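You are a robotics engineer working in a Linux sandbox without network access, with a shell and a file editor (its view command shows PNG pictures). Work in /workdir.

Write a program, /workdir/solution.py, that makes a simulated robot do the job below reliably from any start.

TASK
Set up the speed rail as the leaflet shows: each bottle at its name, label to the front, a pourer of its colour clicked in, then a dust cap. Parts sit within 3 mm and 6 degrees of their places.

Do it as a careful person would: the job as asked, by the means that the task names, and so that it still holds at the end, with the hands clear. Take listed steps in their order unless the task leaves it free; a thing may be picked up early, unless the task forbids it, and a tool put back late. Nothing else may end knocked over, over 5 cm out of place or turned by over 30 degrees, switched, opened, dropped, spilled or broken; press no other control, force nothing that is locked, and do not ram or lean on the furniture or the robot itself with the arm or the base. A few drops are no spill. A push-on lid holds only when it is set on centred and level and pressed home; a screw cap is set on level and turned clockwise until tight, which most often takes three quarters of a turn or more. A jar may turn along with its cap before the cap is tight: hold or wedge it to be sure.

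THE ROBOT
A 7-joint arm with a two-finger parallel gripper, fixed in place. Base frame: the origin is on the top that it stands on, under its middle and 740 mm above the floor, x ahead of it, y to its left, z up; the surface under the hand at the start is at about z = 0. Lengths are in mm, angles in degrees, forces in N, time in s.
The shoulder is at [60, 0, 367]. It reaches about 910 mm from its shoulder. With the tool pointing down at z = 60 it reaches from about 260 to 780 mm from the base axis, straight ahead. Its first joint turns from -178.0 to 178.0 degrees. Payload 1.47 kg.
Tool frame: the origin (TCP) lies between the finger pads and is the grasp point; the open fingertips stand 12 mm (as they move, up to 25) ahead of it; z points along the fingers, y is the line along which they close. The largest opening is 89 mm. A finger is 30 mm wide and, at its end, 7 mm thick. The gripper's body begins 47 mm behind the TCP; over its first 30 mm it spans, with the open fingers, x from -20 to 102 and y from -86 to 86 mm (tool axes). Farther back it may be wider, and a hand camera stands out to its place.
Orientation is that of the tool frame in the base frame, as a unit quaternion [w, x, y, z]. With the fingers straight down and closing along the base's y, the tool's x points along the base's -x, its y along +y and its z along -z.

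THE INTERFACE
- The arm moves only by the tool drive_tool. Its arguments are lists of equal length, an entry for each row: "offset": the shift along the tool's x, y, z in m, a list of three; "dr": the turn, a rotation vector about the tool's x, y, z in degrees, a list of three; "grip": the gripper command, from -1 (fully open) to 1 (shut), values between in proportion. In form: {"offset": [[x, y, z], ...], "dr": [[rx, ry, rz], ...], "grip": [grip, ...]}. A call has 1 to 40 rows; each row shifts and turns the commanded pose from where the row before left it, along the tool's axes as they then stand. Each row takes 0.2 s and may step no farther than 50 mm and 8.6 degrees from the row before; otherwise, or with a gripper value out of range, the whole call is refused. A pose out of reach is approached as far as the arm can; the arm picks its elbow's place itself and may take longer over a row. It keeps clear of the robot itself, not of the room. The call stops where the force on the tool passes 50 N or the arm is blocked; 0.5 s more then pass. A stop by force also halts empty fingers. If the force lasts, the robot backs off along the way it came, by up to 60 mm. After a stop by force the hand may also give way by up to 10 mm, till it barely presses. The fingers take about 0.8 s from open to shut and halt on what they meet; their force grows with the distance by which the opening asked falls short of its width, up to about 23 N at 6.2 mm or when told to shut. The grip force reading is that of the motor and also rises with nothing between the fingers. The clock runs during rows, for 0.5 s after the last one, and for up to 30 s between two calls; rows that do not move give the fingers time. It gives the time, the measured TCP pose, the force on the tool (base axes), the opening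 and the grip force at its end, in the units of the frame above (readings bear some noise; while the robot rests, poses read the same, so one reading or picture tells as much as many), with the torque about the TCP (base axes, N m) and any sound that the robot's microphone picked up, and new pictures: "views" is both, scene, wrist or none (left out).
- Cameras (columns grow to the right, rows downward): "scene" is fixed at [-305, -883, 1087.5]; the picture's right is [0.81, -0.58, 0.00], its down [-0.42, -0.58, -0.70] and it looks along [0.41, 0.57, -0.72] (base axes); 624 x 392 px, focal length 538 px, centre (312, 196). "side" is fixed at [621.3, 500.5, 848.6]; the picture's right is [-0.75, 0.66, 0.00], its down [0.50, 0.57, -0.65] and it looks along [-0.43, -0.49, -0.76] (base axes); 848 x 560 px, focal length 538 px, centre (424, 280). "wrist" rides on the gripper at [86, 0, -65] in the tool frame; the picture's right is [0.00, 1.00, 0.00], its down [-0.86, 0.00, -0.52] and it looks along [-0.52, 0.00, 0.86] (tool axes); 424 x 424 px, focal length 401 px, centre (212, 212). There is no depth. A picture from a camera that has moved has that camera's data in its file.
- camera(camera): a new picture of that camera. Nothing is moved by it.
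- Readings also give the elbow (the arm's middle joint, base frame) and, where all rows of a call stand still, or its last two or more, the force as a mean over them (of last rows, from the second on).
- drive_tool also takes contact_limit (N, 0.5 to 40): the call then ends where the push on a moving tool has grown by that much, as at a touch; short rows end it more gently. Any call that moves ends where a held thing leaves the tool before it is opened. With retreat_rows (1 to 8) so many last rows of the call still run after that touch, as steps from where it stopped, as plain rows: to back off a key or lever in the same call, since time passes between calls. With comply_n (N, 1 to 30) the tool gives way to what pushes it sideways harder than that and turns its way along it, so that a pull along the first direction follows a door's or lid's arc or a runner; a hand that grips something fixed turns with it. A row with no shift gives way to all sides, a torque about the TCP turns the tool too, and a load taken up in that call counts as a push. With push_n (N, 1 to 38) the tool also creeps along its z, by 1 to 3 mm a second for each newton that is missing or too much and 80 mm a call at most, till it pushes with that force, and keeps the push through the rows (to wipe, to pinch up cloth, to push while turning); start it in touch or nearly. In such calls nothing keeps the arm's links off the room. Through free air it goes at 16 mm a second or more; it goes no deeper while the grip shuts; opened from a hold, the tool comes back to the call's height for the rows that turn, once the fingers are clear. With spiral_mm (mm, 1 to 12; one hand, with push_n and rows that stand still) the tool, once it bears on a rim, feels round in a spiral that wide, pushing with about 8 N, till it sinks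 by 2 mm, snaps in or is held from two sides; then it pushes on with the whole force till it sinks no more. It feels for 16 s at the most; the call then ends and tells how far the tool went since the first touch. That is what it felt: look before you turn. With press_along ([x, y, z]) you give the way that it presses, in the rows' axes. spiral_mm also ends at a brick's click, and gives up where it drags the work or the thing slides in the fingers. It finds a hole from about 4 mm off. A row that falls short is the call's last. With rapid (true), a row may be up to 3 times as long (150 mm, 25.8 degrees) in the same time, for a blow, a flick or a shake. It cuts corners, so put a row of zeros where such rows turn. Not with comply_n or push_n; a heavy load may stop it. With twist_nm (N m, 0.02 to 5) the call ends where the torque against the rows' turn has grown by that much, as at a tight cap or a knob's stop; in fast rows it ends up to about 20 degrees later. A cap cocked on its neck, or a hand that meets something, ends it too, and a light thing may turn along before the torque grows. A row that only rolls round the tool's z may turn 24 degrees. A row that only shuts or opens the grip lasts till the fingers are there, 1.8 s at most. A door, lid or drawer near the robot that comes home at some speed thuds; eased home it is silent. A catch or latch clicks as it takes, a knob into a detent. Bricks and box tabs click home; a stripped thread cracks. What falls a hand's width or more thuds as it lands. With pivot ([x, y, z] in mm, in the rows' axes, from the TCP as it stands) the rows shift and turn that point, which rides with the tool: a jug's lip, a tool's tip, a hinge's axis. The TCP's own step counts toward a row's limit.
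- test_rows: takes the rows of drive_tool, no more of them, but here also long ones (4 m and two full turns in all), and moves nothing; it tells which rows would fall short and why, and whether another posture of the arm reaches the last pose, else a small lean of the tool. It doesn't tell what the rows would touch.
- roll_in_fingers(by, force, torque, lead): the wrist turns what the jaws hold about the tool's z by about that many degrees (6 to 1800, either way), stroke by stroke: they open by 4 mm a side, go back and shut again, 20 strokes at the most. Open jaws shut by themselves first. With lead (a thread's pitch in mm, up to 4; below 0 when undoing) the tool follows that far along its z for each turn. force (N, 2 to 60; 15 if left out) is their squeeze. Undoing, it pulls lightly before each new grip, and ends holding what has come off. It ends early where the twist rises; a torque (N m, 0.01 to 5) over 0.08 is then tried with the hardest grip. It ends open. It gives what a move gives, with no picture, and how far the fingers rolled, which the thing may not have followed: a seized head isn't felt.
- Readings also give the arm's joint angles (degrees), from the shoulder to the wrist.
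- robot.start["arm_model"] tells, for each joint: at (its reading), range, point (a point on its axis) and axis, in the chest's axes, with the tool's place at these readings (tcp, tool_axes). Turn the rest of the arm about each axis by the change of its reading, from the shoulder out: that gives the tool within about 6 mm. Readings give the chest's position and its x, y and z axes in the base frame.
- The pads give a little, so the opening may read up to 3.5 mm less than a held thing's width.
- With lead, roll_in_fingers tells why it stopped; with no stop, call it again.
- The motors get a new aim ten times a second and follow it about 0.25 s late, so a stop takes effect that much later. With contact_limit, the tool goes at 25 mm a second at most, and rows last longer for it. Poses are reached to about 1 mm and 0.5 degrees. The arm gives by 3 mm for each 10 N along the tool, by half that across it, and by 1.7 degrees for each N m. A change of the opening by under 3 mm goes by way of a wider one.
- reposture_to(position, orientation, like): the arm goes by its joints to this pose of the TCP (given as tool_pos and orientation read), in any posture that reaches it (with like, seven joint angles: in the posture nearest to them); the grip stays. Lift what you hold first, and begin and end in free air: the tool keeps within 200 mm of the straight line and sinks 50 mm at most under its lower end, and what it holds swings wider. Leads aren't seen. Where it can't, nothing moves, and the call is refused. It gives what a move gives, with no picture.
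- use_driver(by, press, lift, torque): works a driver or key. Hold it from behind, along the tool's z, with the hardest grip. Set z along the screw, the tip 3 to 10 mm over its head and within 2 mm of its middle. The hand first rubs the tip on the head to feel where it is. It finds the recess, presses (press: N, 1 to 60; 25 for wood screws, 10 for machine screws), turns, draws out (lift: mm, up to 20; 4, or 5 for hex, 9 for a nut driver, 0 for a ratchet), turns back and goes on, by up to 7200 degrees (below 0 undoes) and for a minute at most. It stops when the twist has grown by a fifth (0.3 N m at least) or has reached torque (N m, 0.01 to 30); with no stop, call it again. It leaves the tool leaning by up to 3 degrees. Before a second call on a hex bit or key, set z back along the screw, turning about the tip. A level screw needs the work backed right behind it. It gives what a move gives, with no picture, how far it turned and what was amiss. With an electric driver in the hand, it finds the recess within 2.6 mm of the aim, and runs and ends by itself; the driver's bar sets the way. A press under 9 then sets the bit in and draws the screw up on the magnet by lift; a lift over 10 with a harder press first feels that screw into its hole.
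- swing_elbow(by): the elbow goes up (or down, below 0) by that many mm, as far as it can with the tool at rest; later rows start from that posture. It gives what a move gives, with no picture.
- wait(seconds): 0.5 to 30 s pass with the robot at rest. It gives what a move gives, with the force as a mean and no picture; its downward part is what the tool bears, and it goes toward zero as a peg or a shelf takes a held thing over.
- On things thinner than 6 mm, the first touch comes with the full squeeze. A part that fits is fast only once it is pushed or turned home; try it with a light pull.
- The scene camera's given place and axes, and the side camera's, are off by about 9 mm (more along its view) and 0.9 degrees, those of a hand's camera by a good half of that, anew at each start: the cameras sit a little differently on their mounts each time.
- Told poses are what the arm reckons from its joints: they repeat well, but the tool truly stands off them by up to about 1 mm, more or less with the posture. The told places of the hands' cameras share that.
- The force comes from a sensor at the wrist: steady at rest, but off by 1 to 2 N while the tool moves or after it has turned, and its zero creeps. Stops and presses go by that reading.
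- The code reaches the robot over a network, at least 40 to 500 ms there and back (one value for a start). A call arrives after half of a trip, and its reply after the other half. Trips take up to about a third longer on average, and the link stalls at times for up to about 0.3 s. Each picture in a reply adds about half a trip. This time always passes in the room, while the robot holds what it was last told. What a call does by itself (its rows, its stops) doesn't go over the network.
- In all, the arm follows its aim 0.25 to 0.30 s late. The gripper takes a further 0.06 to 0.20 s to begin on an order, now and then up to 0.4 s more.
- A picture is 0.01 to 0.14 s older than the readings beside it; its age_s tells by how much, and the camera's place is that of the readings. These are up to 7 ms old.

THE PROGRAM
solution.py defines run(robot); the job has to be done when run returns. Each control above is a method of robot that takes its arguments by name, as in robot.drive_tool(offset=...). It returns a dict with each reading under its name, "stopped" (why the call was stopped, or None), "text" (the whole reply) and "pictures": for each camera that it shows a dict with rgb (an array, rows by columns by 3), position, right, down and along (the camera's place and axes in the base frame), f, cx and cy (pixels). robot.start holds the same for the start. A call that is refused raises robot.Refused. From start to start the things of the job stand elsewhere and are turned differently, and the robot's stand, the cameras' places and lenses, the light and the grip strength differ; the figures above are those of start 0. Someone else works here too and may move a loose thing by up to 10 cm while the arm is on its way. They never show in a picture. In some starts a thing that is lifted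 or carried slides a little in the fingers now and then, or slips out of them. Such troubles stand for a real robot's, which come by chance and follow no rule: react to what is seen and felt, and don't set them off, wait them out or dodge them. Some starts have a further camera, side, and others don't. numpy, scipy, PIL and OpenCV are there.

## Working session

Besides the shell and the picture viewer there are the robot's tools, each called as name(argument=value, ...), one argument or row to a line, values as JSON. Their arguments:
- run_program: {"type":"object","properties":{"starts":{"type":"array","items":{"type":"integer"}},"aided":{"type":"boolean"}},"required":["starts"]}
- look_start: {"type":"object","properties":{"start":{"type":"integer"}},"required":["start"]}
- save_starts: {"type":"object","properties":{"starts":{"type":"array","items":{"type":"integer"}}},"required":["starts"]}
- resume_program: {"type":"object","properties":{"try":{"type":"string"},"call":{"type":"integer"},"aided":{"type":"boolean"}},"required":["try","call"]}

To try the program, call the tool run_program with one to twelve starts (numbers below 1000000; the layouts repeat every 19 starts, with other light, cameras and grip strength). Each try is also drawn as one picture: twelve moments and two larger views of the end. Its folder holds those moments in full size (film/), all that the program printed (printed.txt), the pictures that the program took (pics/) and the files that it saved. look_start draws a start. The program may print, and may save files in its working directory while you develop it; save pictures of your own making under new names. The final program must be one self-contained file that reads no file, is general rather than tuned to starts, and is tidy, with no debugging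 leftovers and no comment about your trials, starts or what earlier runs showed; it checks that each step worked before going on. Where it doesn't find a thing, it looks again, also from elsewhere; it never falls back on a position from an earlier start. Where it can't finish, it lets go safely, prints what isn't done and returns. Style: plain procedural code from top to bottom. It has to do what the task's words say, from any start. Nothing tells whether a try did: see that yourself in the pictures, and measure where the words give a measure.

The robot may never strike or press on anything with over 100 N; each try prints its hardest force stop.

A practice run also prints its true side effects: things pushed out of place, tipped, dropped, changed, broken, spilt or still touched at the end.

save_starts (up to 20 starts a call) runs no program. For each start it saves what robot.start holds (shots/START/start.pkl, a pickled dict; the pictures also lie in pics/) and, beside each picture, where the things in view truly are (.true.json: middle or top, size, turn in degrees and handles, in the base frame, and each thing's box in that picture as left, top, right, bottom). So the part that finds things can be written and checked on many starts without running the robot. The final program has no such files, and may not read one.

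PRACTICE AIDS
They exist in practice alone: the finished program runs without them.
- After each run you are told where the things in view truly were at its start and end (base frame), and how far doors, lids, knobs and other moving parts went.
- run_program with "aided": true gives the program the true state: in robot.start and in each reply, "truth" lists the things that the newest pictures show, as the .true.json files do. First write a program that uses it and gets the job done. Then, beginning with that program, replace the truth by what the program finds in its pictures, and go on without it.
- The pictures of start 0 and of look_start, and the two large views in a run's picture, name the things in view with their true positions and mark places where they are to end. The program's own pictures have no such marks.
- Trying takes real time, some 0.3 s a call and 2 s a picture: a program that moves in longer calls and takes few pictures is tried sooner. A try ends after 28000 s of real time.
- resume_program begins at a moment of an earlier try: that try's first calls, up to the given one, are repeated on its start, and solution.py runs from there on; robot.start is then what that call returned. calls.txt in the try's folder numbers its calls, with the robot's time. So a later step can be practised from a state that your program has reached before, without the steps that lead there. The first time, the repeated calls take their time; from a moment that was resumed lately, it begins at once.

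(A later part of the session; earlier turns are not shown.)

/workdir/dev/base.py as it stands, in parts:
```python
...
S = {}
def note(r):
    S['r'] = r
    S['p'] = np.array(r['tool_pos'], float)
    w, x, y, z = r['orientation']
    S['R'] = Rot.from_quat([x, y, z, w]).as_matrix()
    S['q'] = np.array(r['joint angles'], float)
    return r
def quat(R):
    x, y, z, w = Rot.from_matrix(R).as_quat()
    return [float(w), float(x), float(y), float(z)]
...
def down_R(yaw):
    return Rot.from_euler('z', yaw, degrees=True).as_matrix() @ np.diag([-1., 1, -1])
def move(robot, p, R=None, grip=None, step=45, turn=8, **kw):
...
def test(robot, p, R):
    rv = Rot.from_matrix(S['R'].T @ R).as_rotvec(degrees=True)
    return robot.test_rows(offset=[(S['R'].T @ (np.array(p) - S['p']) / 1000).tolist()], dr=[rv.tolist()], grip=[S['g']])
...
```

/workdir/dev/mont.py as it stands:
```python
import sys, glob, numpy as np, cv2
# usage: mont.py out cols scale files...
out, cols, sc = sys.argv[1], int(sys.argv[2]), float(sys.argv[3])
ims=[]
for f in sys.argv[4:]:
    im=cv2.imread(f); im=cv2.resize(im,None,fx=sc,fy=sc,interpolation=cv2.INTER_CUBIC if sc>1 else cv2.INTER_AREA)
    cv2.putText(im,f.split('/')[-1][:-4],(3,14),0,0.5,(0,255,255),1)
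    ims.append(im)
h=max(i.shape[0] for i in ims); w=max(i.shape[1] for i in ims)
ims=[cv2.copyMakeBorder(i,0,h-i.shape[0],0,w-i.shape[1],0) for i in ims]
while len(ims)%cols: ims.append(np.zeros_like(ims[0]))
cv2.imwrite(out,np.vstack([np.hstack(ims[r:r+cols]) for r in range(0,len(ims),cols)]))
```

```bash
cd /workdir; cut -c1-250 runs/004_start0/printed.txt | sed 's/would fall short: row 1 (row 1://; s/the arm would meet the robot.s body/BODY/' | head -48; python3 dev/mont.py tmp/m.png 3 1.5 $(ls runs/004_start0/pics/*wrist.png | sed -n '2,6p') $(ls runs/004_start0/pics/*scene.png | tail -1)
```

```text
move [ 380. -300.  330.] -> [379.7, -299.1, 330.1] [-40.9, -6.1, -2.1, 123.2, -0.3, 62.7, 137.2] F [0.3, -0.1, 0.2] w 88.8 None
move [ 278.1 -383.6  195.2] -> [277.9, -384.6, 195.1] [-48.6, 6.8, -12.0, 132.7, 2.5, 41.1, 92.6] F [0.2, -0.5, 0.0] w 88.8 None
move [ 300. -420.  330.] -> [300.1, -418.8, 330.4] [17.9, 40.1, -95.8, 111.4, 41.0, 76.8, 149.9] F [-0.6, 0.2, 0.0] w 88.8 None
move [ 277.6 -503.1  217.1] -> [278.0, -502.4, 216.6] [-21.0, 54.1, -67.4, 87.1, 45.0, 85.5, 152.3] F [-0.6, 0.5, 0.3] w 88.8 None
move [ 200. -480.  300.] -> [200.2, -479.4, 300.0] [-2.8, 30.2, -82.0, 111.4, 32.7, 67.6, 102.6] F [-0.3, 0.1, 0.3] w 88.8 None
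move [ 206.3 -499.6  111.5] -> [205.0, -500.1, 111.9] [-30.0, 40.3, -50.4, 118.7, 68.8, 46.4, 71.0] F [-0.2, 0.0, 0.1] w 88.8 None
move [ 184.6 -495.4  115.9] -> [186.0, -494.4, 115.5] [-48.4, 36.2, -42.7, 122.7, 87.4, 60.3, 41.2] F [-0.3, 0.1, -0.2] w 88.8 None
move [ 200. -480.  330.] -> [199.9, -480.5, 330.2] [-3.8, 20.3, -78.0, 109.1, 21.3, 67.7, 110.5] F [-0.5, -0.2, 0.2] w 88.8 None
move [ 330. -200.  330.] -> [317.0, -228.7, 331.4] [7.4, 117.8, -147.9, 129.1, 76.4, 151.0, 175.6] F [-0.9, 0.1, 0.5] w 88.8 None
move [300.   0. 300.] -> [315.4, -226.7, 332.3] [7.4, 117.3, -147.7, 129.2, 75.7, 151.3, 175.5] F [-0.7, 0.2, 0.4] w 88.8 None
{'stopped': None, 'text': ' joint 2, 7 at its end (1 is at the shoulder); short by 306.0 mm and 70.0 degrees; another posture of the arm reaches the last pose)', 'would fall short': 'row 1 (row 1: joint 2, 7 at its end 
move [300.   0. 300.] -> [314.5, -224.7, 332.4] [7.6, 117.4, -147.9, 129.5, 75.3, 151.4, 175.7] F [-0.8, 0.1, 0.4] w 88.8 None
-180 190 160  joint 2, 7 at its end (1 is at the shoulder); short by 307.0 mm and 68.0 degrees; another posture of the arm reaches the last pose)
-180 190 260  joint 2, 7 at its end (1 is at the shoulder); short by 264.0 mm and 68.0 degrees; another posture of the arm reaches the last pose)
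-180 215 160  joint 2, 7 at its end (1 is at the shoulder); short by 299.0 mm and 68.0 degrees; another posture of the arm reaches the last pose)
-180 215 260  joint 2, 7 at its end (1 is at the shoulder); short by 254.0 mm and 68.0 degrees; another posture of the arm reaches the last pose)
-180 240 160  joint 2, 7 at its end (1 is at the shoulder); short by 292.0 mm and 68.0 degrees; another posture of the arm reaches the last pose)
-180 240 260  joint 2, 7 at its end (1 is at the shoulder); short by 245.0 mm and 68.0 degrees; another posture of the arm reaches the last pose)
move [300.   0. 300.] -> [313.0, -219.9, 333.4] [8.0, 117.4, -148.1, 129.5, 74.0, 151.6, 175.5] F [-0.9, 0.1, 0.5] w 88.8 None
-135 190 160  joint 2, 7 at its end (1 is at the shoulder); short by 301.0 mm and 23.0 degrees; another posture of the arm reaches the last pose)
-135 190 260  joint 2, 7 at its end (1 is at the shoulder); short by 251.0 mm and 23.0 degrees; another posture of the arm reaches the last pose)
-135 215 160  joint 2, 7 at its end (1 is at the shoulder); short by 292.0 mm and 24.0 degrees; another posture of the arm reaches the last pose)
-135 215 260  joint 2, 7 at its end (1 is at the shoulder); short by 241.0 mm and 23.0 degrees; another posture of the arm reaches the last pose)
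-135 240 160  joint 2, 7 at its end (1 is at the shoulder); short by 285.0 mm and 24.0 degrees; another posture of the arm reaches the last pose)
-135 240 260  joint 2, 7 at its end (1 is at the shoulder); short by 237.0 mm and 23.0 degrees; another posture of the arm reaches the last pose)
move [300.   0. 300.] -> [305.6, -121.5, 318.5] [34.7, 117.6, -143.7, 141.0, 63.0, 144.8, 175.3] F [-0.8, 0.3, 0.4] w 88.8 None
-90 190 160  joint 2, 7 at its end (1 is at the shoulder); short by 220.0 mm and 11.0 degrees; no clear posture reaches the last pose from here; it does with the tool turned by [0.0, 30.0, 0.0] degrees about the base ax
-90 190 260  joint 2, 7 at its end (1 is at the shoulder); short by 123.0 mm and 8.0 degrees; no clear posture reaches the last pose from here; it does with the tool turned by [0.0, 15.0, 0.0] degrees about the base axe
-90 215 160  joint 2, 7 at its end (1 is at the shoulder); short by 210.0 mm and 11.0 degrees; no clear posture reaches the last pose from here; it does with the tool turned by [0.0, 15.0, 0.0] degrees about the base ax
-90 215 260  joint 2, 7 at its end (1 is at the shoulder); short by 133.0 mm and 10.0 degrees; another posture of the arm reaches the last pose)
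-90 240 160  joint 2, 7 at its end (1 is at the shoulder); short by 206.0 mm and 11.0 degrees; another posture of the arm reaches the last pose)
-90 240 260  joint 2, 7 at its end (1 is at the shoulder); short by 136.0 mm and 11.0 degrees; another posture of the arm reaches the last pose)
move [300.   0. 300.] -> [299.7, -0.4, 300.0] [72.9, 117.7, -139.2, 149.2, 59.3, 137.7, 162.3] F [-0.7, 0.1, 0.4] w 88.8 None
-60 190 160  joint 2, 7 at its end (1 is at the shoulder); short by 90.0 mm and 0.0 degrees; no clear posture reaches the last pose from here; it does with the tool turned by [-7.0, 13.0, 0.0] degrees about the base axe
-60 190 260 every row is in reach
-60 215 160  joint 2, 7 at its end (1 is at the shoulder); short by 80.0 mm and 0.0 degrees; another posture of the arm reaches the last pose)
-60 215 260 every row is in reach
-60 240 160  joint 2, 7 at its end (1 is at the shoulder); short by 72.0 mm and 0.0 degrees; another posture of the arm reaches the last pose)
-60 240 260 every row is in reach
move [300.   0. 300.] -> [300.8, 0.2, 299.9] [90.7, 101.7, -132.0, 151.7, 56.5, 119.5, 144.6] F [-0.4, 0.2, 0.0] w 88.8 None
-30 190 160  BODY; short by 66.0 mm and 0.0 degrees; no clear posture reaches the last pose from here; it does with the tool turned by [-4.0, 14.0, 0.0] degrees about the base axes)
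-30 190 260  BODY; short by 33.0 mm and 0.0 degrees; no clear posture reaches the last pose from here; it does with the tool turned by [-13.0, 8.0, 0.0] degrees about the base axes)
-30 215 160  BODY; short by 47.0 mm and 0.0 degrees; another posture of the arm reaches the last pose)
-30 215 260 every row is in reach
-30 240 160  BODY; short by 26.0 mm and 0.0 degrees; another posture of the arm reaches the last pose)
-30 240 260 every row is in reach
move [300.   0. 300.] -> [299.7, -0.5, 299.7] [94.8, 98.0, -131.5, 152.7, 55.3, 115.0, 125.3] F [-0.3, 0.2, -0.1] w 88.8 None
-8 190 160  BODY; short by 67.0 mm and 0.0 degrees; no clear posture reaches the last pose from here; it does with the tool turned by [-18.0, 24.0, 0.0] degrees about the base axes)
```

View /workdir/tmp/m.png

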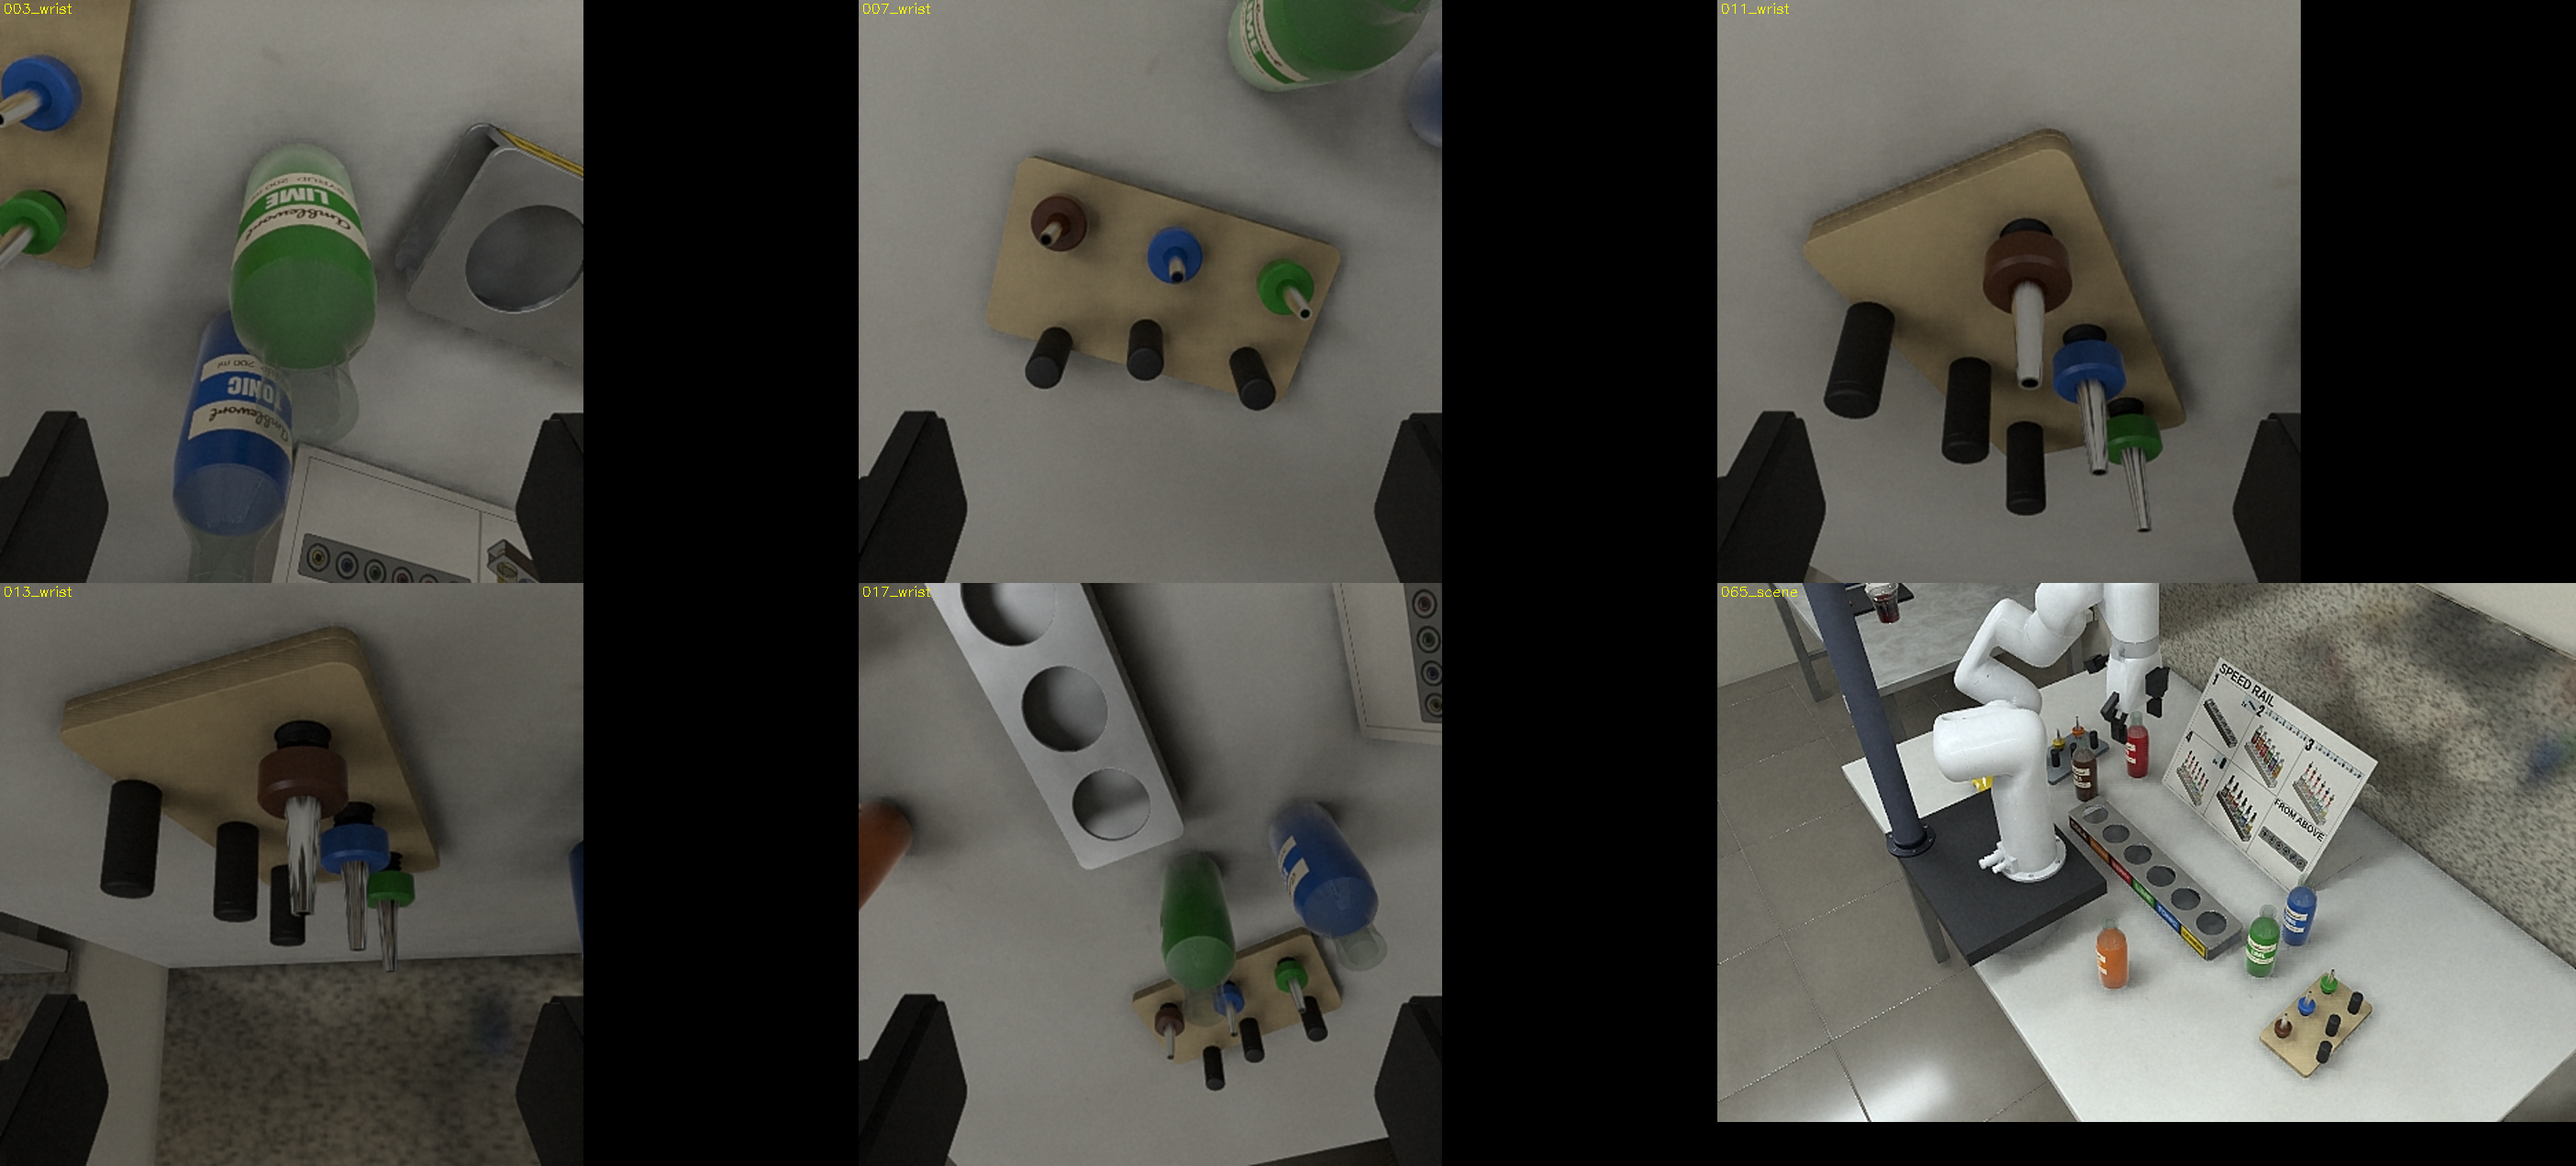

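```bash
cd /workdir; cat >> dev/base.py <<'E'
def head_R(psi, lean=0):
    """fingers down, camera side toward psi; lean>0 tips the fingers away from the camera side"""
    return down_R(psi + 180) @ Rot.from_euler('y', -lean, degrees=True).as_matrix()
def az(p): return np.degrees(np.arctan2(p[1], p[0] - 60))
def wrap(a): return (a + 180) % 360 - 180
def repost(robot, p, psi):
    r = note(robot.reposture_to(position=list(map(float,p)), orientation=quat(head_R(psi)), like=[az(p), -20, 0, 135, 0, 65, wrap(az(p) - psi)]))
    print('repost', r['tool_pos'], r['joint angles'], r['clock'])
E
cat > dev/e1.py <<'E'
def run(robot):
    note(robot.start); S['g'] = -1
    move(robot, S['p'] + [0, 0, 80])
    repost(robot, [380, 0, 400], 0)
    for psi in (0, 60, 90, 120, 140, 60, -60, -90, -120, -140):
        move(robot, [300, 0, 300], head_R(psi))
        for z in (160, 215, 270, 330):
            r = test(robot, [300, 0, z], head_R(psi))
            off = [(S['R'].T @ (np.array([300, 0, z]) - S['p']) / 1000).tolist()] + [(S['R'].T @ np.array([-0.01, 0, 0])).tolist()] * 14
            r = robot.test_rows(offset=off, dr=[[0, 0, 0]] * 15, grip=[-1] * 15)
            print(psi, z, r['text'][:260])
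    move(robot, [300, 0, 300], head_R(0))
    move(robot, [215, 0, 300], head_R(0), views='both')
    r = move(robot, [215, 0, 160], head_R(0), views='both')
    print(r['text'])
E
cat dev/base.py dev/e1.py > solution.py
python3 - <<'E'
import json, numpy as np
def ray(f,u,v):
    c=json.load(open(f)); d=np.array(c['along'])+(u-c['cx'])/c['f']*np.array(c['right'])+(v-c['cy'])/c['f']*np.array(c['down']); return np.array(c['position']), d/np.linalg.norm(d)
def tri(*rs):
    A=sum(np.eye(3)-np.outer(d,d) for p,d in rs); b=sum((np.eye(3)-np.outer(d,d))@p for p,d in rs); return np.linalg.solve(A,b).round()
a='start0/pics/000_scene.json'; b='start0/pics/000_side.json'
print('pole',tri(ray(a,140,187),ray(b,597,250)))
print('base',tri(ray(a,229,203),ray(b,473,243)))
def pl(r,z): p,d=r; return (p+d*(z-p[2])/d[2]).round()
print([pl(ray(b,*u),100) for u in [(527,331),(624,254),(401,222)]],[pl(ray(a,*u),100) for u in [(182,265),(280,222),(122,185)]])
print('leaflet', tri(ray(a,360,62),ray(b,234,402)), pl(ray(b,345,430),0), pl(ray(a,322,147),0), pl(ray(a,428,228),0))
E
```

```text
pole [-95. 178. 108.]
base [ 66.   3. 100.]
[array([141., 215., 100.]), array([-134.,  216.,  100.]), array([ 132., -133.,  100.])] [array([-115., -107.,  100.]), array([ 138., -128.,  100.]), array([-128.,  220.,  100.])]
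leaflet [585. 120. 263.] [460. 113.   0.] [457. 133.   0.] [ 492. -298.    0.]
```

run_program(
  starts=[1],
  aided=true,
)

```text
start 1: the program ran to its end; ended at 40 s after 95 calls; force stops 0; side effects: none; picture: runs/005_start1/film.png
truly, at the start (base frame, mm): speed rail middle [215.0, 104.0, 21.0], turned -92.0 degrees; cola syrup bottle middle [299.0, 391.0, 78.0], turned -85.0 degrees; dust cap middle [293.0, -360.0, 33.0], turned -79.0 degrees; orange syrup bottle middle [116.0, -197.0, 78.0], turned -102.0 degrees; dust cap middle [281.0, 516.0, 33.0], turned -111.0 degrees; berry syrup bottle middle [426.0, 368.0, 78.0], turned 45.0 degrees; dust cap middle [337.0, 494.0, 33.0], turned -111.0 degrees; lime syrup bottle middle [266.0, -172.0, 78.0], turned -53.0 degrees; dust cap middle [348.0, -368.0, 33.0], turned 141.0 degrees; tonic syrup bottle middle [421.0, -175.0, 78.0], turned -121.0 degrees; dust cap middle [394.0, -341.0, 33.0], turned -86.0 degrees; lemon syrup bottle middle [107.0, 327.0, 78.0], turned -158.0 degrees; dust cap middle [393.0, 473.0, 33.0], turned -111.0 degrees; brown pourer middle [283.0, -308.0, 37.0], turned -169.0 degrees; orange pourer middle [412.0, 522.0, 37.0], turned 159.0 degrees; red pourer middle [300.0, 565.0, 37.0], turned 159.0 degrees
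truly, at the end (base frame, mm): speed rail middle [215.0, 104.0, 21.0], turned -92.0 degrees; cola syrup bottle middle [299.0, 391.0, 78.0], turned -85.0 degrees; dust cap middle [293.0, -360.0, 33.0], turned -79.0 degrees; orange syrup bottle middle [116.0, -197.0, 78.0], turned -102.0 degrees; dust cap middle [281.0, 516.0, 33.0], turned -111.0 degrees; berry syrup bottle middle [426.0, 368.0, 78.0], turned 45.0 degrees; dust cap middle [337.0, 494.0, 33.0], turned -111.0 degrees; lime syrup bottle middle [266.0, -172.0, 78.0], turned -53.0 degrees; dust cap middle [348.0, -368.0, 33.0], turned 141.0 degrees; tonic syrup bottle middle [421.0, -175.0, 78.0], turned -121.0 degrees; dust cap middle [394.0, -341.0, 33.0], turned -86.0 degrees; lemon syrup bottle middle [107.0, 327.0, 78.0], turned -158.0 degrees; dust cap middle [393.0, 473.0, 33.0], turned -111.0 degrees; brown pourer middle [283.0, -308.0, 37.0], turned -169.0 degrees; orange pourer middle [412.0, 522.0, 37.0], turned 159.0 degrees; red pourer middle [300.0, 565.0, 37.0], turned 159.0 degrees
nd (1 is at the shoulder); short by 6.0 mm and 0.0 degrees; no clear posture reaches the last pose from here)
-120 215 would fall short: row 12, 13, 14, 15 (row 12: the arm would meet the robot's body; short by 6.0 mm and 0.0 degrees; no clear posture reaches the last pose from here)
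-120 270 would fall short: row 13, 14, 15 (row 13: the arm would meet the robot's body; short by 10.0 mm and 0.0 degrees; no clear posture reaches the last pose from here)
-120 330 would fall short: row 13, 14, 15 (row 13: the arm would meet the robot's body; short by 10.0 mm and 0.0 degrees; no clear posture reaches the last pose from here)
move [300.   0. 300.] -> [300.5, 0.1, 299.8] [-35.1, -54.6, 29.7, 158.3, 24.7, 74.4, 116.0] F [0.2, -0.4, 0.8] w 88.8 None
-140 160 would fall short: row 8, 9, 10, 11, 12, 13, 14, 15 (row 8: joint 4, 7 at its end (1 is at the shoulder); short by 10.0 mm and 0.0 degrees; no clear posture reaches the last pose from here)
-140 215 would fall short: row 12, 13, 14, 15 (row 12: joint 4, 7 at its end (1 is at the shoulder); short by 12.0 mm and 0.0 degrees; no clear posture reaches the last pose from here)
-140 270 would fall short: row 12, 13, 14, 15 (row 12: the arm would meet the robot's body; short by 8.0 mm and 0.0 degrees; no clear posture reaches the last pose from here)
-140 330 would fall short: row 13, 14, 15 (row 13: the arm would meet the robot's body; short by 10.0 mm and 0.0 degrees; no clear posture reaches the last pose from here; it does with the tool turned by [1.0, 15.0, 0.0] degrees about the base axes)
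move [300.   0. 300.] -> [300.4, 0.1, 299.6] [0.2, -48.0, -0.2, 159.9, -0.1, 68.1, -0.1] F [0.3, -0.7, 1.7] w 88.8 None
move [215.   0. 300.] -> [214.9, -0.8, 300.0] [0.0, -75.7, -0.1, 169.3, -0.2, 85.6, 0.0] F [0.5, -1.6, 2.2] w 88.8 None
move [215.   0. 160.] -> [215.2, 0.7, 173.5] [47.6, -115.6, -73.5, 181.2, -72.4, 115.6, 49.1] F [0.1, -0.6, 1.9] w 88.8 None
clock: 40.1
tool_pos: [215.2, 0.7, 173.5]
orientation: [0.0, 1.0, -0.001, -0.005]
contact_force: [0.1, -0.6, 1.9]
moment: [0.03, -0.07, -0.04]
grip_width: 88.8
grip_force: 0.0
joint angles: [47.6, -115.6, -73.5, 181.2, -72.4, 115.6, 49.1]
elbow: [-85.1, -234.0, 253.9]
out of reach, approached as far as the arm can: row 4 (row 4: joint 2, 4 at its end (1 is at the shoulder); short by 13.0 mm and 0.0 degrees)
joints allow a turn about the tool's z of: [120.0, -150.0]
chest position: [0.0, 0.1, 367.1]
chest axes: [[1.0, 0.0001, 0.0], [-0.0001, 1.0, 0.0], [0.0, 0.0, 1.0]]
```

```bash
cd /workdir; cut -c1-250 $(ls -d runs/*/ | tail -1)printed.txt | sed -E 's/would fall short: //; s/(rows? [0-9]+)[-0-9, ]*\(/\1 (/; s/the arm would meet the robot.s body/BODY/; s/short by [^;]*;//; s/reaches the last pose//' | cut -c1-130 | head -75
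```

```text
move [526.4  -8.3 398.3] -> [526.5, -7.8, 398.7] [-85.5, 33.0, 103.3, 106.2, -32.3, 83.3, -155.6] F [0.1, 0.2, 0.0] w 88.8 None
repost [379.8, 0.3, 399.8] [0.1, -31.2, -0.1, 133.7, 0.0, 77.6, 0.0] 4.9
move [300.   0. 300.] -> [300.8, -0.5, 299.5] [-0.1, -47.9, -0.1, 159.8, 0.0, 68.0, -0.2] F [0.8, -1.1, 1.8] w 88.8 None
0 160 row 9 (row 9: joint 4 at its end (1 is at the shoulder);  no clear posture  from here; it does with the tool turned by [-11.
0 215 row 13 (row 13: joint 2, 4 at its end (1 is at the shoulder);  no clear posture  from here; it does with the tool turned by 
0 270 row 13 (row 13: BODY;  no clear posture  from here; it does with the tool turned by [-21.0, 21.0, 0.0] degrees about the bas
0 330 every row is in reach
move [300.   0. 300.] -> [299.5, -0.2, 300.4] [14.7, -49.4, -12.9, 159.6, -10.5, 69.4, -50.3] F [0.5, -0.7, 1.5] w 88.8 None
60 160 row 9 (row 9: joint 4 at its end (1 is at the shoulder);  no clear posture  from here)
60 215 row 12 (row 12: BODY;  no clear posture  from here)
60 270 row 13 (row 13: BODY;  no clear posture  from here)
60 330 row 13 (row 13: BODY;  no clear posture  from here)
move [300.   0. 300.] -> [299.8, 0.5, 300.5] [22.0, -50.7, -19.0, 159.2, -15.5, 70.6, -74.8] F [0.5, -0.4, 1.4] w 88.8 None
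90 160 row 9 (row 9: joint 4 at its end (1 is at the shoulder);  no clear posture  from here)
90 215 row 10 (row 10: BODY;  no clear posture  from here)
90 270 row 10 (row 10: BODY;  no clear posture  from here)
90 330 row 10 (row 10: BODY;  no clear posture  from here)
move [300.   0. 300.] -> [300.1, 0.3, 300.1] [29.3, -53.0, -25.1, 159.0, -20.8, 72.3, -99.9] F [0.4, 0.0, 0.6] w 88.8 None
120 160 row 9 (row 9: joint 2, 4 at its end (1 is at the shoulder);  no clear posture  from here)
120 215 row 13 (row 13: joint 2, 4 at its end (1 is at the shoulder);  no clear posture  from here)
120 270 row 12 (row 12: BODY;  no clear posture  from here)
120 330 row 12 (row 12: BODY;  no clear posture  from here)
move [300.   0. 300.] -> [300.6, 0.1, 299.8] [34.0, -54.8, -28.9, 158.7, -24.3, 73.8, -116.4] F [0.0, -0.3, 0.3] w 88.8 None
140 160 row 9 (row 9: joint 4 at its end (1 is at the shoulder);  no clear posture  from here)
140 215 row 13 (row 13: joint 2, 4 at its end (1 is at the shoulder);  no clear posture  from here)
140 270 row 12 (row 12: BODY;  no clear posture  from here)
140 330 row 13 (row 13: BODY;  no clear posture  from here; it does with the tool turned by [19.0, 23.0, 0.0] degrees about the ba
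move [300.   0. 300.] -> [299.8, -0.5, 299.9] [13.9, -48.8, -12.1, 159.4, -10.0, 69.4, -50.4] F [0.9, -0.6, 1.6] w 88.8 None
60 160 row 10 (row 10: joint 2, 4 at its end (1 is at the shoulder);  no clear posture  from here)
60 215 row 12 (row 12: BODY;  no clear posture  from here)
60 270 row 13 (row 13: BODY;  no clear posture  from here)
60 330 row 13 (row 13: BODY;  no clear posture  from here)
move [300.   0. 300.] -> [299.5, -0.5, 300.1] [-15.5, -49.6, 13.4, 159.7, 10.9, 69.4, 49.2] F [0.6, -0.9, 1.1] w 88.8 None
-60 160 row 9 (row 9: joint 2, 4 at its end (1 is at the shoulder);  no clear posture  from here)
-60 215 row 13 (row 13: joint 2, 4 at its end (1 is at the shoulder);  no clear posture  from here)
-60 270 row 12 (row 12: BODY;  no clear posture  from here)
-60 330 row 12 (row 12: BODY;  no clear posture  from here)
move [300.   0. 300.] -> [300.3, -0.0, 299.7] [-22.8, -51.0, 19.8, 159.4, 16.2, 70.5, 74.3] F [0.5, -0.3, 1.2] w 88.8 None
-90 160 row 9 (row 9: joint 2, 4 at its end (1 is at the shoulder);  no clear posture  from here)
-90 215 row 9 (row 9: BODY;  no clear posture  from here)
-90 270 row 11 (row 11: BODY;  no clear posture  from here)
-90 330 row 11 (row 11: BODY;  no clear posture  from here)
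move [300.   0. 300.] -> [299.5, 0.2, 300.3] [-30.0, -53.6, 25.8, 159.0, 21.5, 72.7, 99.5] F [-0.1, -0.4, 0.9] w 88.8 None
-120 160 row 9 (row 9: joint 2, 4 at its end (1 is at the shoulder);  no clear posture  from here)
-120 215 row 12 (row 12: BODY;  no clear posture  from here)
-120 270 row 13 (row 13: BODY;  no clear posture  from here)
-120 330 row 13 (row 13: BODY;  no clear posture  from here)
move [300.   0. 300.] -> [300.5, 0.1, 299.8] [-35.1, -54.6, 29.7, 158.3, 24.7, 74.4, 116.0] F [0.2, -0.4, 0.8] w 88.8 None
-140 160 row 8 (row 8: joint 4, 7 at its end (1 is at the shoulder);  no clear posture  from here)
-140 215 row 12 (row 12: joint 4, 7 at its end (1 is at the shoulder);  no clear posture  from here)
-140 270 row 12 (row 12: BODY;  no clear posture  from here)
-140 330 row 13 (row 13: BODY;  no clear posture  from here; it does with the tool turned by [1.0, 15.0, 0.0] degrees about the ba
move [300.   0. 300.] -> [300.4, 0.1, 299.6] [0.2, -48.0, -0.2, 159.9, -0.1, 68.1, -0.1] F [0.3, -0.7, 1.7] w 88.8 None
move [215.   0. 300.] -> [214.9, -0.8, 300.0] [0.0, -75.7, -0.1, 169.3, -0.2, 85.6, 0.0] F [0.5, -1.6, 2.2] w 88.8 None
move [215.   0. 160.] -> [215.2, 0.7, 173.5] [47.6, -115.6, -73.5, 181.2, -72.4, 115.6, 49.1] F [0.1, -0.6, 1.9] w 88.8 None
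clock: 40.1
tool_pos: [215.2, 0.7, 173.5]
orientation: [0.0, 1.0, -0.001, -0.005]
contact_force: [0.1, -0.6, 1.9]
moment: [0.03, -0.07, -0.04]
grip_width: 88.8
grip_force: 0.0
joint angles: [47.6, -115.6, -73.5, 181.2, -72.4, 115.6, 49.1]
elbow: [-85.1, -234.0, 253.9]
out of reach, approached as far as the arm can: row 4 (row 4: joint 2, 4 at its end (1 is at the shoulder); short by 13.0 mm and 0
joints allow a turn about the tool's z of: [120.0, -150.0]
chest position: [0.0, 0.1, 367.1]
chest axes: [[1.0, 0.0001, 0.0], [-0.0001, 1.0, 0.0], [0.0, 0.0, 1.0]]
```

```bash
cd /workdir; cat > dev/base.py <<'E'
import numpy as np, cv2, pickle
from scipy.spatial.transform import Rotation as Rot

S = {}
def note(r):
    S['r'] = r
    S['p'] = np.array(r['tool_pos'], float)
    w, x, y, z = r['orientation']
    S['R'] = Rot.from_quat([x, y, z, w]).as_matrix()
    S['q'] = np.array(r['joint angles'], float)
    return r
def quat(R):
    x, y, z, w = Rot.from_matrix(R).as_quat()
    return [float(w), float(x), float(y), float(z)]
def unit(v):
    v = np.asarray(v, float); return v / np.linalg.norm(v)
def head_R(psi, lean=0):
    """camera side toward psi; lean>0: wrist leans toward the camera side"""
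    return Rot.from_euler('ZY', [psi, lean], degrees=True).as_matrix() @ np.diag([1., -1, -1])
def az(p): return np.degrees(np.arctan2(p[1], p[0] - 60))
def rad(p): return np.hypot(p[1], p[0] - 60)
def wrap(a): return (a + 180) % 360 - 180
def pol(a, r, z): return np.array([60 + r*np.cos(np.radians(a)), r*np.sin(np.radians(a)), z])
def show(tag, r):
    extra = {k: v for k, v in r.items() if k not in ('stopped', 'text', 'clock', 'tool_pos', 'orientation', 'contact_force', 'moment', 'grip_width', 'grip_force', 'joint angles', 'elbow', "joints allow a turn about the tool's z of", 'chest position', 'chest axes', 'truth', 'pictures')}
    print(tag, r['clock'], r['tool_pos'], [int(v) for v in r['joint angles']], 'F', r['contact_force'], 'w', r['grip_width'], r['grip_force'], r['stopped'] or '', extra or '')
def path(robot, poses, tag='', **kw):
    off, dr = [], []
    p0, R0 = S['p'], S['R']
    for p, R in poses:
        off.append((R0.T @ (p - p0) / 1000).tolist()); dr.append(Rot.from_matrix(R0.T @ R).as_rotvec(degrees=True).tolist()); p0, R0 = p, R
    for k in range(0, len(off), 40):
        r = note(robot.drive_tool(offset=off[k:k+40], dr=dr[k:k+40], grip=[S['g']] * len(off[k:k+40]), **kw))
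    if tag or r['stopped'] or np.linalg.norm(S['p'] - p0) > 3: show(tag + str(np.round(p0, 1)), r)
    return r
def move(robot, p, R=None, step=40, turn=8, **kw):
    if R is None: R = S['Rc']
    S['Rc'] = R
    p = np.array(p, float)
    rv = Rot.from_matrix(S['R'].T @ R).as_rotvec(degrees=True)
    n = int(max(1, np.ceil(np.linalg.norm(p - S['p']) / step), np.ceil(np.linalg.norm(rv) / turn)))
    return path(robot, [(S['p'] + (p - S['p']) * k / n, S['R'] @ Rot.from_rotvec(rv * k / n, degrees=True).as_matrix()) for k in range(1, n + 1)], **kw)
def swing(robot, p, psi, lean, **kw):
    R = S['R']; psi0 = np.degrees(np.arctan2(R[0, 1], -R[1, 1])); l0 = np.degrees(np.arctan2(-R[2, 0], -R[2, 2]))
    a = np.array([az(S['p']), rad(S['p']), S['p'][2], wrap(psi0 - az(S['p'])), l0]); b = np.array([az(p), rad(p), p[2], wrap(psi - az(p)), lean])
    d = b - a
    n = int(np.ceil(max(1, np.linalg.norm([np.radians(d[0]) * max(a[1], b[1]), d[1], d[2]]) / 42, np.hypot(d[0] + d[3], d[4]) / 7.5)))
    S['Rc'] = head_R(psi, lean)
    return path(robot, [(pol(*c[:3]), head_R(c[0] + c[3], c[4])) for c in [a + d * k / n for k in range(1, n + 1)]], **kw)
def grip(robot, w, **kw):
    S['g'] = float(np.clip(1 - 2 * w / 88.8, -1, 1))
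    r = note(robot.drive_tool(offset=[[0, 0, 0]], dr=[[0, 0, 0]], grip=[S['g']], **kw)); show('grip %s' % w, r); return r
def repost(robot, p, psi, lean=0):
    S['Rc'] = head_R(psi, lean)
    r = note(robot.reposture_to(position=list(map(float,p)), orientation=quat(head_R(psi, lean)), like=[az(p), -20, 0, 135, 0, 65, wrap(az(p) - psi)]))
    show('repost', r)
def truth(robot, name=None):
    t = robot.camera(camera='scene')['truth']
    return [x for x in t if name is None or name in x['name']]
def shot(robot, tag, cam='wrist'):
    r = robot.camera(camera=cam)
    S['n'] = S.get('n', 0) + 1
    pickle.dump(dict(pic=r['pictures'][cam], p=S['p'], R=S['R'], q=S['q'], w=S['r']['grip_width'], truth=r.get('truth'), tag=tag), open('shot%03d.pkl' % S['n'], 'wb'))
    return r
E
cat > dev/e1.py <<'E'
def run(robot):
    note(robot.start); S['g'] = -1; S['Rc'] = S['R']
    T = {x['name']: x for x in robot.start['truth']}
    move(robot, S['p'] + [0, 0, 80], tag='up')
    for k in range(2): show('zero', note(robot.drive_tool(offset=[[0, 0, 0]], dr=[[0, 0, 0]], grip=[-1])))
    for k in range(4): show('+.3', note(robot.drive_tool(offset=[[0, 0.0003, 0]], dr=[[0, 0, 0]], grip=[-1])))
    for k in range(4): show('-.3', note(robot.drive_tool(offset=[[0, -0.0003, 0]], dr=[[0, 0, 0]], grip=[-1])))
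    repost(robot, [380, 0, 400], 0)
    rail = T['speed rail']; b = T['cola syrup bottle']
    u = np.array([np.cos(np.radians(rail['yaw'])), np.sin(np.radians(rail['yaw'])), 0]); back = rail['yaw'] + 90
    for k in (-2, 0, 2):
        h = np.array(rail['centre']) + u * 72 * k
        swing(robot, [h[0], h[1], 250], back, 0, tag='over'); shot(robot, 'rail')
    c = np.array(b['centre']); psi = b['yaw'] + 90
    swing(robot, [c[0], c[1], 340], psi, 20); shot(robot, 'bottle')
    move(robot, [c[0], c[1], 200]); shot(robot, 'bottle')
    move(robot, [c[0], c[1], 155], tag='at'); shot(robot, 'bottle')
    grip(robot, 0); shot(robot, 'held'); shot(robot, 'held', 'side')
    move(robot, [c[0], c[1], 340], tag='lift'); r = shot(robot, 'held'); print([x for x in r['truth'] if 'cola' in x['name']])
    h = np.array(rail['centre']) + u * 72 * -2.5
    swing(robot, [h[0], h[1], 340], back, 20)
    move(robot, [h[0], h[1], 210], tag='above'); r = shot(robot, 'above');  print([x for x in r['truth'] if 'cola' in x['name']])
    move(robot, [h[0], h[1], 150], tag='down', contact_limit=6); shot(robot, 'down'); shot(robot, 'down', 'side')
    grip(robot, 50)
    move(robot, [h[0], h[1], 210], tag='above'); r = shot(robot, 'after'); print([x for x in r['truth'] if 'cola' in x['name']])
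    move(robot, [h[0], h[1], 300])
    c = np.array(T['brown pourer']['centre']); psi = T['brown pourer']['yaw'] + 0
    swing(robot, [c[0], c[1], 300], psi, 20, tag='over pourer')
    move(robot, [c[0], c[1], 100]); shot(robot, 'pourer')
    move(robot, [c[0], c[1], 44], tag='at', contact_limit=5); shot(robot, 'pourer')
    grip(robot, 0); shot(robot, 'pourer held')
    move(robot, [c[0], c[1], 300], tag='lift'); shot(robot, 'pourer held')
    swing(robot, [h[0], h[1], 300], back, 20)
    move(robot, [h[0], h[1], 208], tag='above'); r = shot(robot, 'above'); shot(robot, 'above', 'side'); print([x for x in r['truth'] if 'brown' in x['name']])
E
cat dev/base.py dev/e1.py > solution.py
cat > dev/shots.py <<'E'
import sys, glob, pickle, numpy as np, cv2
# usage: shots.py rundir cols scale [numbers...]
d, cols, sc = sys.argv[1], int(sys.argv[2]), float(sys.argv[3])
d = sorted(glob.glob('runs/*/'))[-1] if d == 'last' else glob.glob('runs/%s*/' % d)[0]
fs = [d + 'shot%03d.pkl' % int(n) for n in sys.argv[4:]] or sorted(glob.glob(d + 'shot*.pkl'))
ims = []
for f in fs:
    s = pickle.load(open(f, 'rb')); c = s['pic']; im = c['rgb'][..., ::-1]
    if im.shape[0] != 424:
        v = s['p'] - c['position']; z = v @ c['along']; u0 = int(c['cx'] + c['f'] * (v @ c['right']) / z); v0 = int(c['cy'] + c['f'] * (v @ c['down']) / z)
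        im = cv2.resize(cv2.getRectSubPix(np.ascontiguousarray(im), (160, 160), (u0, v0)), (424, 424), interpolation=cv2.INTER_CUBIC)
    else:
        im = np.clip(im * (215 / np.percentile(im, 97)), 0, 255).astype(np.uint8)[::-1, ::-1]
    im = cv2.resize(np.ascontiguousarray(im), None, fx=sc, fy=sc, interpolation=cv2.INTER_CUBIC if sc > 1 else cv2.INTER_AREA)
    cv2.putText(im, f[-7:-4] + ' ' + s['tag'], (3, 14), 0, 0.5, (0, 255, 255), 1); ims.append(im)
while len(ims) % cols: ims.append(np.zeros_like(ims[0]))
cv2.imwrite('tmp/m.png', np.vstack([np.hstack(ims[r:r + cols]) for r in range(0, len(ims), cols)]))
E
```

```text
(no output)
```

run_program(
  starts=[1],
  aided=true,
)

```text
start 1: the program ran to its end; ended at 64 s after 52 calls; force stops 0; side effects: sr pourer cola is still touched; picture: runs/006_start1/film.png
truly, at the start (base frame, mm): speed rail middle [215.0, 104.0, 21.0], turned -92.0 degrees; cola syrup bottle middle [299.0, 391.0, 78.0], turned -85.0 degrees; dust cap middle [293.0, -360.0, 33.0], turned -79.0 degrees; orange syrup bottle middle [116.0, -197.0, 78.0], turned -102.0 degrees; dust cap middle [281.0, 516.0, 33.0], turned -111.0 degrees; berry syrup bottle middle [426.0, 368.0, 78.0], turned 45.0 degrees; dust cap middle [337.0, 494.0, 33.0], turned -111.0 degrees; lime syrup bottle middle [266.0, -172.0, 78.0], turned -53.0 degrees; dust cap middle [348.0, -368.0, 33.0], turned 141.0 degrees; tonic syrup bottle middle [421.0, -175.0, 78.0], turned -121.0 degrees; dust cap middle [394.0, -341.0, 33.0], turned -86.0 degrees; lemon syrup bottle middle [107.0, 327.0, 78.0], turned -158.0 degrees; dust cap middle [393.0, 473.0, 33.0], turned -111.0 degrees; brown pourer middle [283.0, -308.0, 37.0], turned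 -169.0 degrees; orange pourer middle [412.0, 522.0, 37.0], turned 159.0 degrees; red pourer middle [300.0, 565.0, 37.0], turned 159.0 degrees
truly, at the end (base frame, mm): speed rail middle [215.0, 104.0, 21.0], turned -92.0 degrees; cola syrup bottle middle [221.0, 283.0, 84.0], turned -92.0 degrees; dust cap middle [293.0, -360.0, 33.0], turned -79.0 degrees; dust cap middle [281.0, 516.0, 33.0], turned -111.0 degrees; berry syrup bottle middle [426.0, 368.0, 78.0], turned 45.0 degrees; dust cap middle [337.0, 494.0, 33.0], turned -111.0 degrees; lime syrup bottle middle [266.0, -172.0, 78.0], turned -53.0 degrees; dust cap middle [348.0, -368.0, 33.0], turned 141.0 degrees; tonic syrup bottle middle [421.0, -175.0, 78.0], turned -121.0 degrees; dust cap middle [394.0, -341.0, 33.0], turned -86.0 degrees; lemon syrup bottle middle [107.0, 327.0, 78.0], turned -158.0 degrees; dust cap middle [393.0, 473.0, 33.0], turned -111.0 degrees; brown pourer middle [221.0, 284.0, 201.0], turned -2.0 degrees; orange pourer middle [412.0, 522.0, 37.0], turned 159.0 degrees; red pourer middle [300.0, 565.0, 37.0], turned 159.0 degrees; green pourer middle [401.0, -285.0, 37.0], turned -169.0 degrees
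] [19, -64, 15, 173, 14, 70, 22] F [0.7, -0.7, 1.6] w 88.8 0.1  
over[210.  -39.9 250. ] 19.3 [209.6, -39.1, 250.2] [-5, -77, -9, 177, -9, 79, -4] F [0.5, -0.5, 1.7] w 88.8 0.0  
at[299. 391. 155.] 26.3 [299.8, 391.0, 155.4] [29, 23, 23, 117, 6, 53, 43] F [0.5, -1.2, 1.7] w 88.8 0.1  
grip 0 28.2 [300.1, 390.8, 155.2] [29, 24, 23, 117, 6, 53, 43] F [0.3, -1.7, 2.6] w 26.5 27.4  {'mean force': [0.38, -1.22, 2.39]}
lift[299. 391. 340.] 31.0 [298.4, 392.0, 340.5] [27, 8, 25, 104, 11, 81, 44] F [0.3, -0.9, -2.2] w 26.5 28.3  
[{'name': 'cola syrup bottle', 'centre': [298.0, 392.0, 263.0], 'size': [52.0, 52.0, 156.0], 'yaw': -85.0, 'tilt': 0, 'foot_top_z': [185.0, 341.0]}]
above[221.3 283.9 210. ] 35.2 [221.4, 283.5, 210.4] [25, -8, 25, 145, 23, 57, 36] F [0.1, -0.8, -2.0] w 26.5 27.7  
[{'name': 'cola syrup bottle', 'centre': [221.0, 284.0, 133.0], 'size': [52.0, 52.0, 156.0], 'yaw': -92.0, 'tilt': 0, 'foot_top_z': [55.0, 211.0]}]
down[221.3 283.9 150. ] 38.4 [220.8, 283.5, 161.4] [25, 0, 26, 147, 21, 47, 36] F [0.1, -0.2, -2.7] w 26.5 27.8 stopped in row 2: the force on the tool changed by as much as was asked; the commanded pose now lies on the row's line, as far along as the tool got {'stopped in row 2': "the force on the tool changed by as much as was asked; the commanded pose now lies on the row's line, as far along as the tool got"}
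grip 50 40.0 [220.9, 283.5, 161.4] [25, 0, 26, 147, 21, 47, 36] F [0.2, 0.0, -0.2] w 49.9 0.0  {'mean force': [0.06, -0.06, -0.57]}
above[221.3 283.9 210. ] 41.1 [221.7, 283.5, 209.9] [25, -8, 25, 145, 23, 56, 37] F [-0.2, 0.0, -0.1] w 49.9 0.0  
[{'name': 'cola syrup bottle', 'centre': [221.0, 283.0, 84.0], 'size': [52.0, 52.0, 156.0], 'yaw': -92.0, 'tilt': 0, 'foot_top_z': [6.0, 162.0]}]
over pourer[ 283. -308.  300.] 48.0 [283.1, -308.2, 300.5] [-40, -20, -21, 144, 14, 50, 98] F [-0.4, 1.0, -2.1] w 49.9 0.1  
at[ 283. -308.   44.] 52.9 [283.1, -307.6, 43.8] [-37, 26, -18, 141, 82, 25, 37] F [-0.2, 0.1, -0.1] w 49.9 0.1  
grip 0 54.6 [283.0, -307.7, 43.9] [-36, 26, -18, 141, 81, 25, 37] F [-0.1, -0.2, -0.2] w 27.6 27.8  {'mean force': [-0.09, 0.0, 0.02]}
lift[ 283. -308.  300.] 56.8 [282.4, -308.4, 300.1] [-37, -21, -24, 144, 13, 49, 99] F [0.6, -0.3, -0.1] w 27.6 28.0  
above[221.3 283.9 208. ] 63.5 [221.4, 284.2, 207.9] [26, -7, 24, 145, 22, 56, 37] F [0.5, -0.8, 2.0] w 27.6 28.0  
[{'name': 'brown pourer', 'centre': [222.0, 284.0, 201.0], 'size': [28.0, 28.0, 66.0], 'yaw': -2.0, 'tilt': 0, 'foot_top_z': [168.0, 234.0]}]
```

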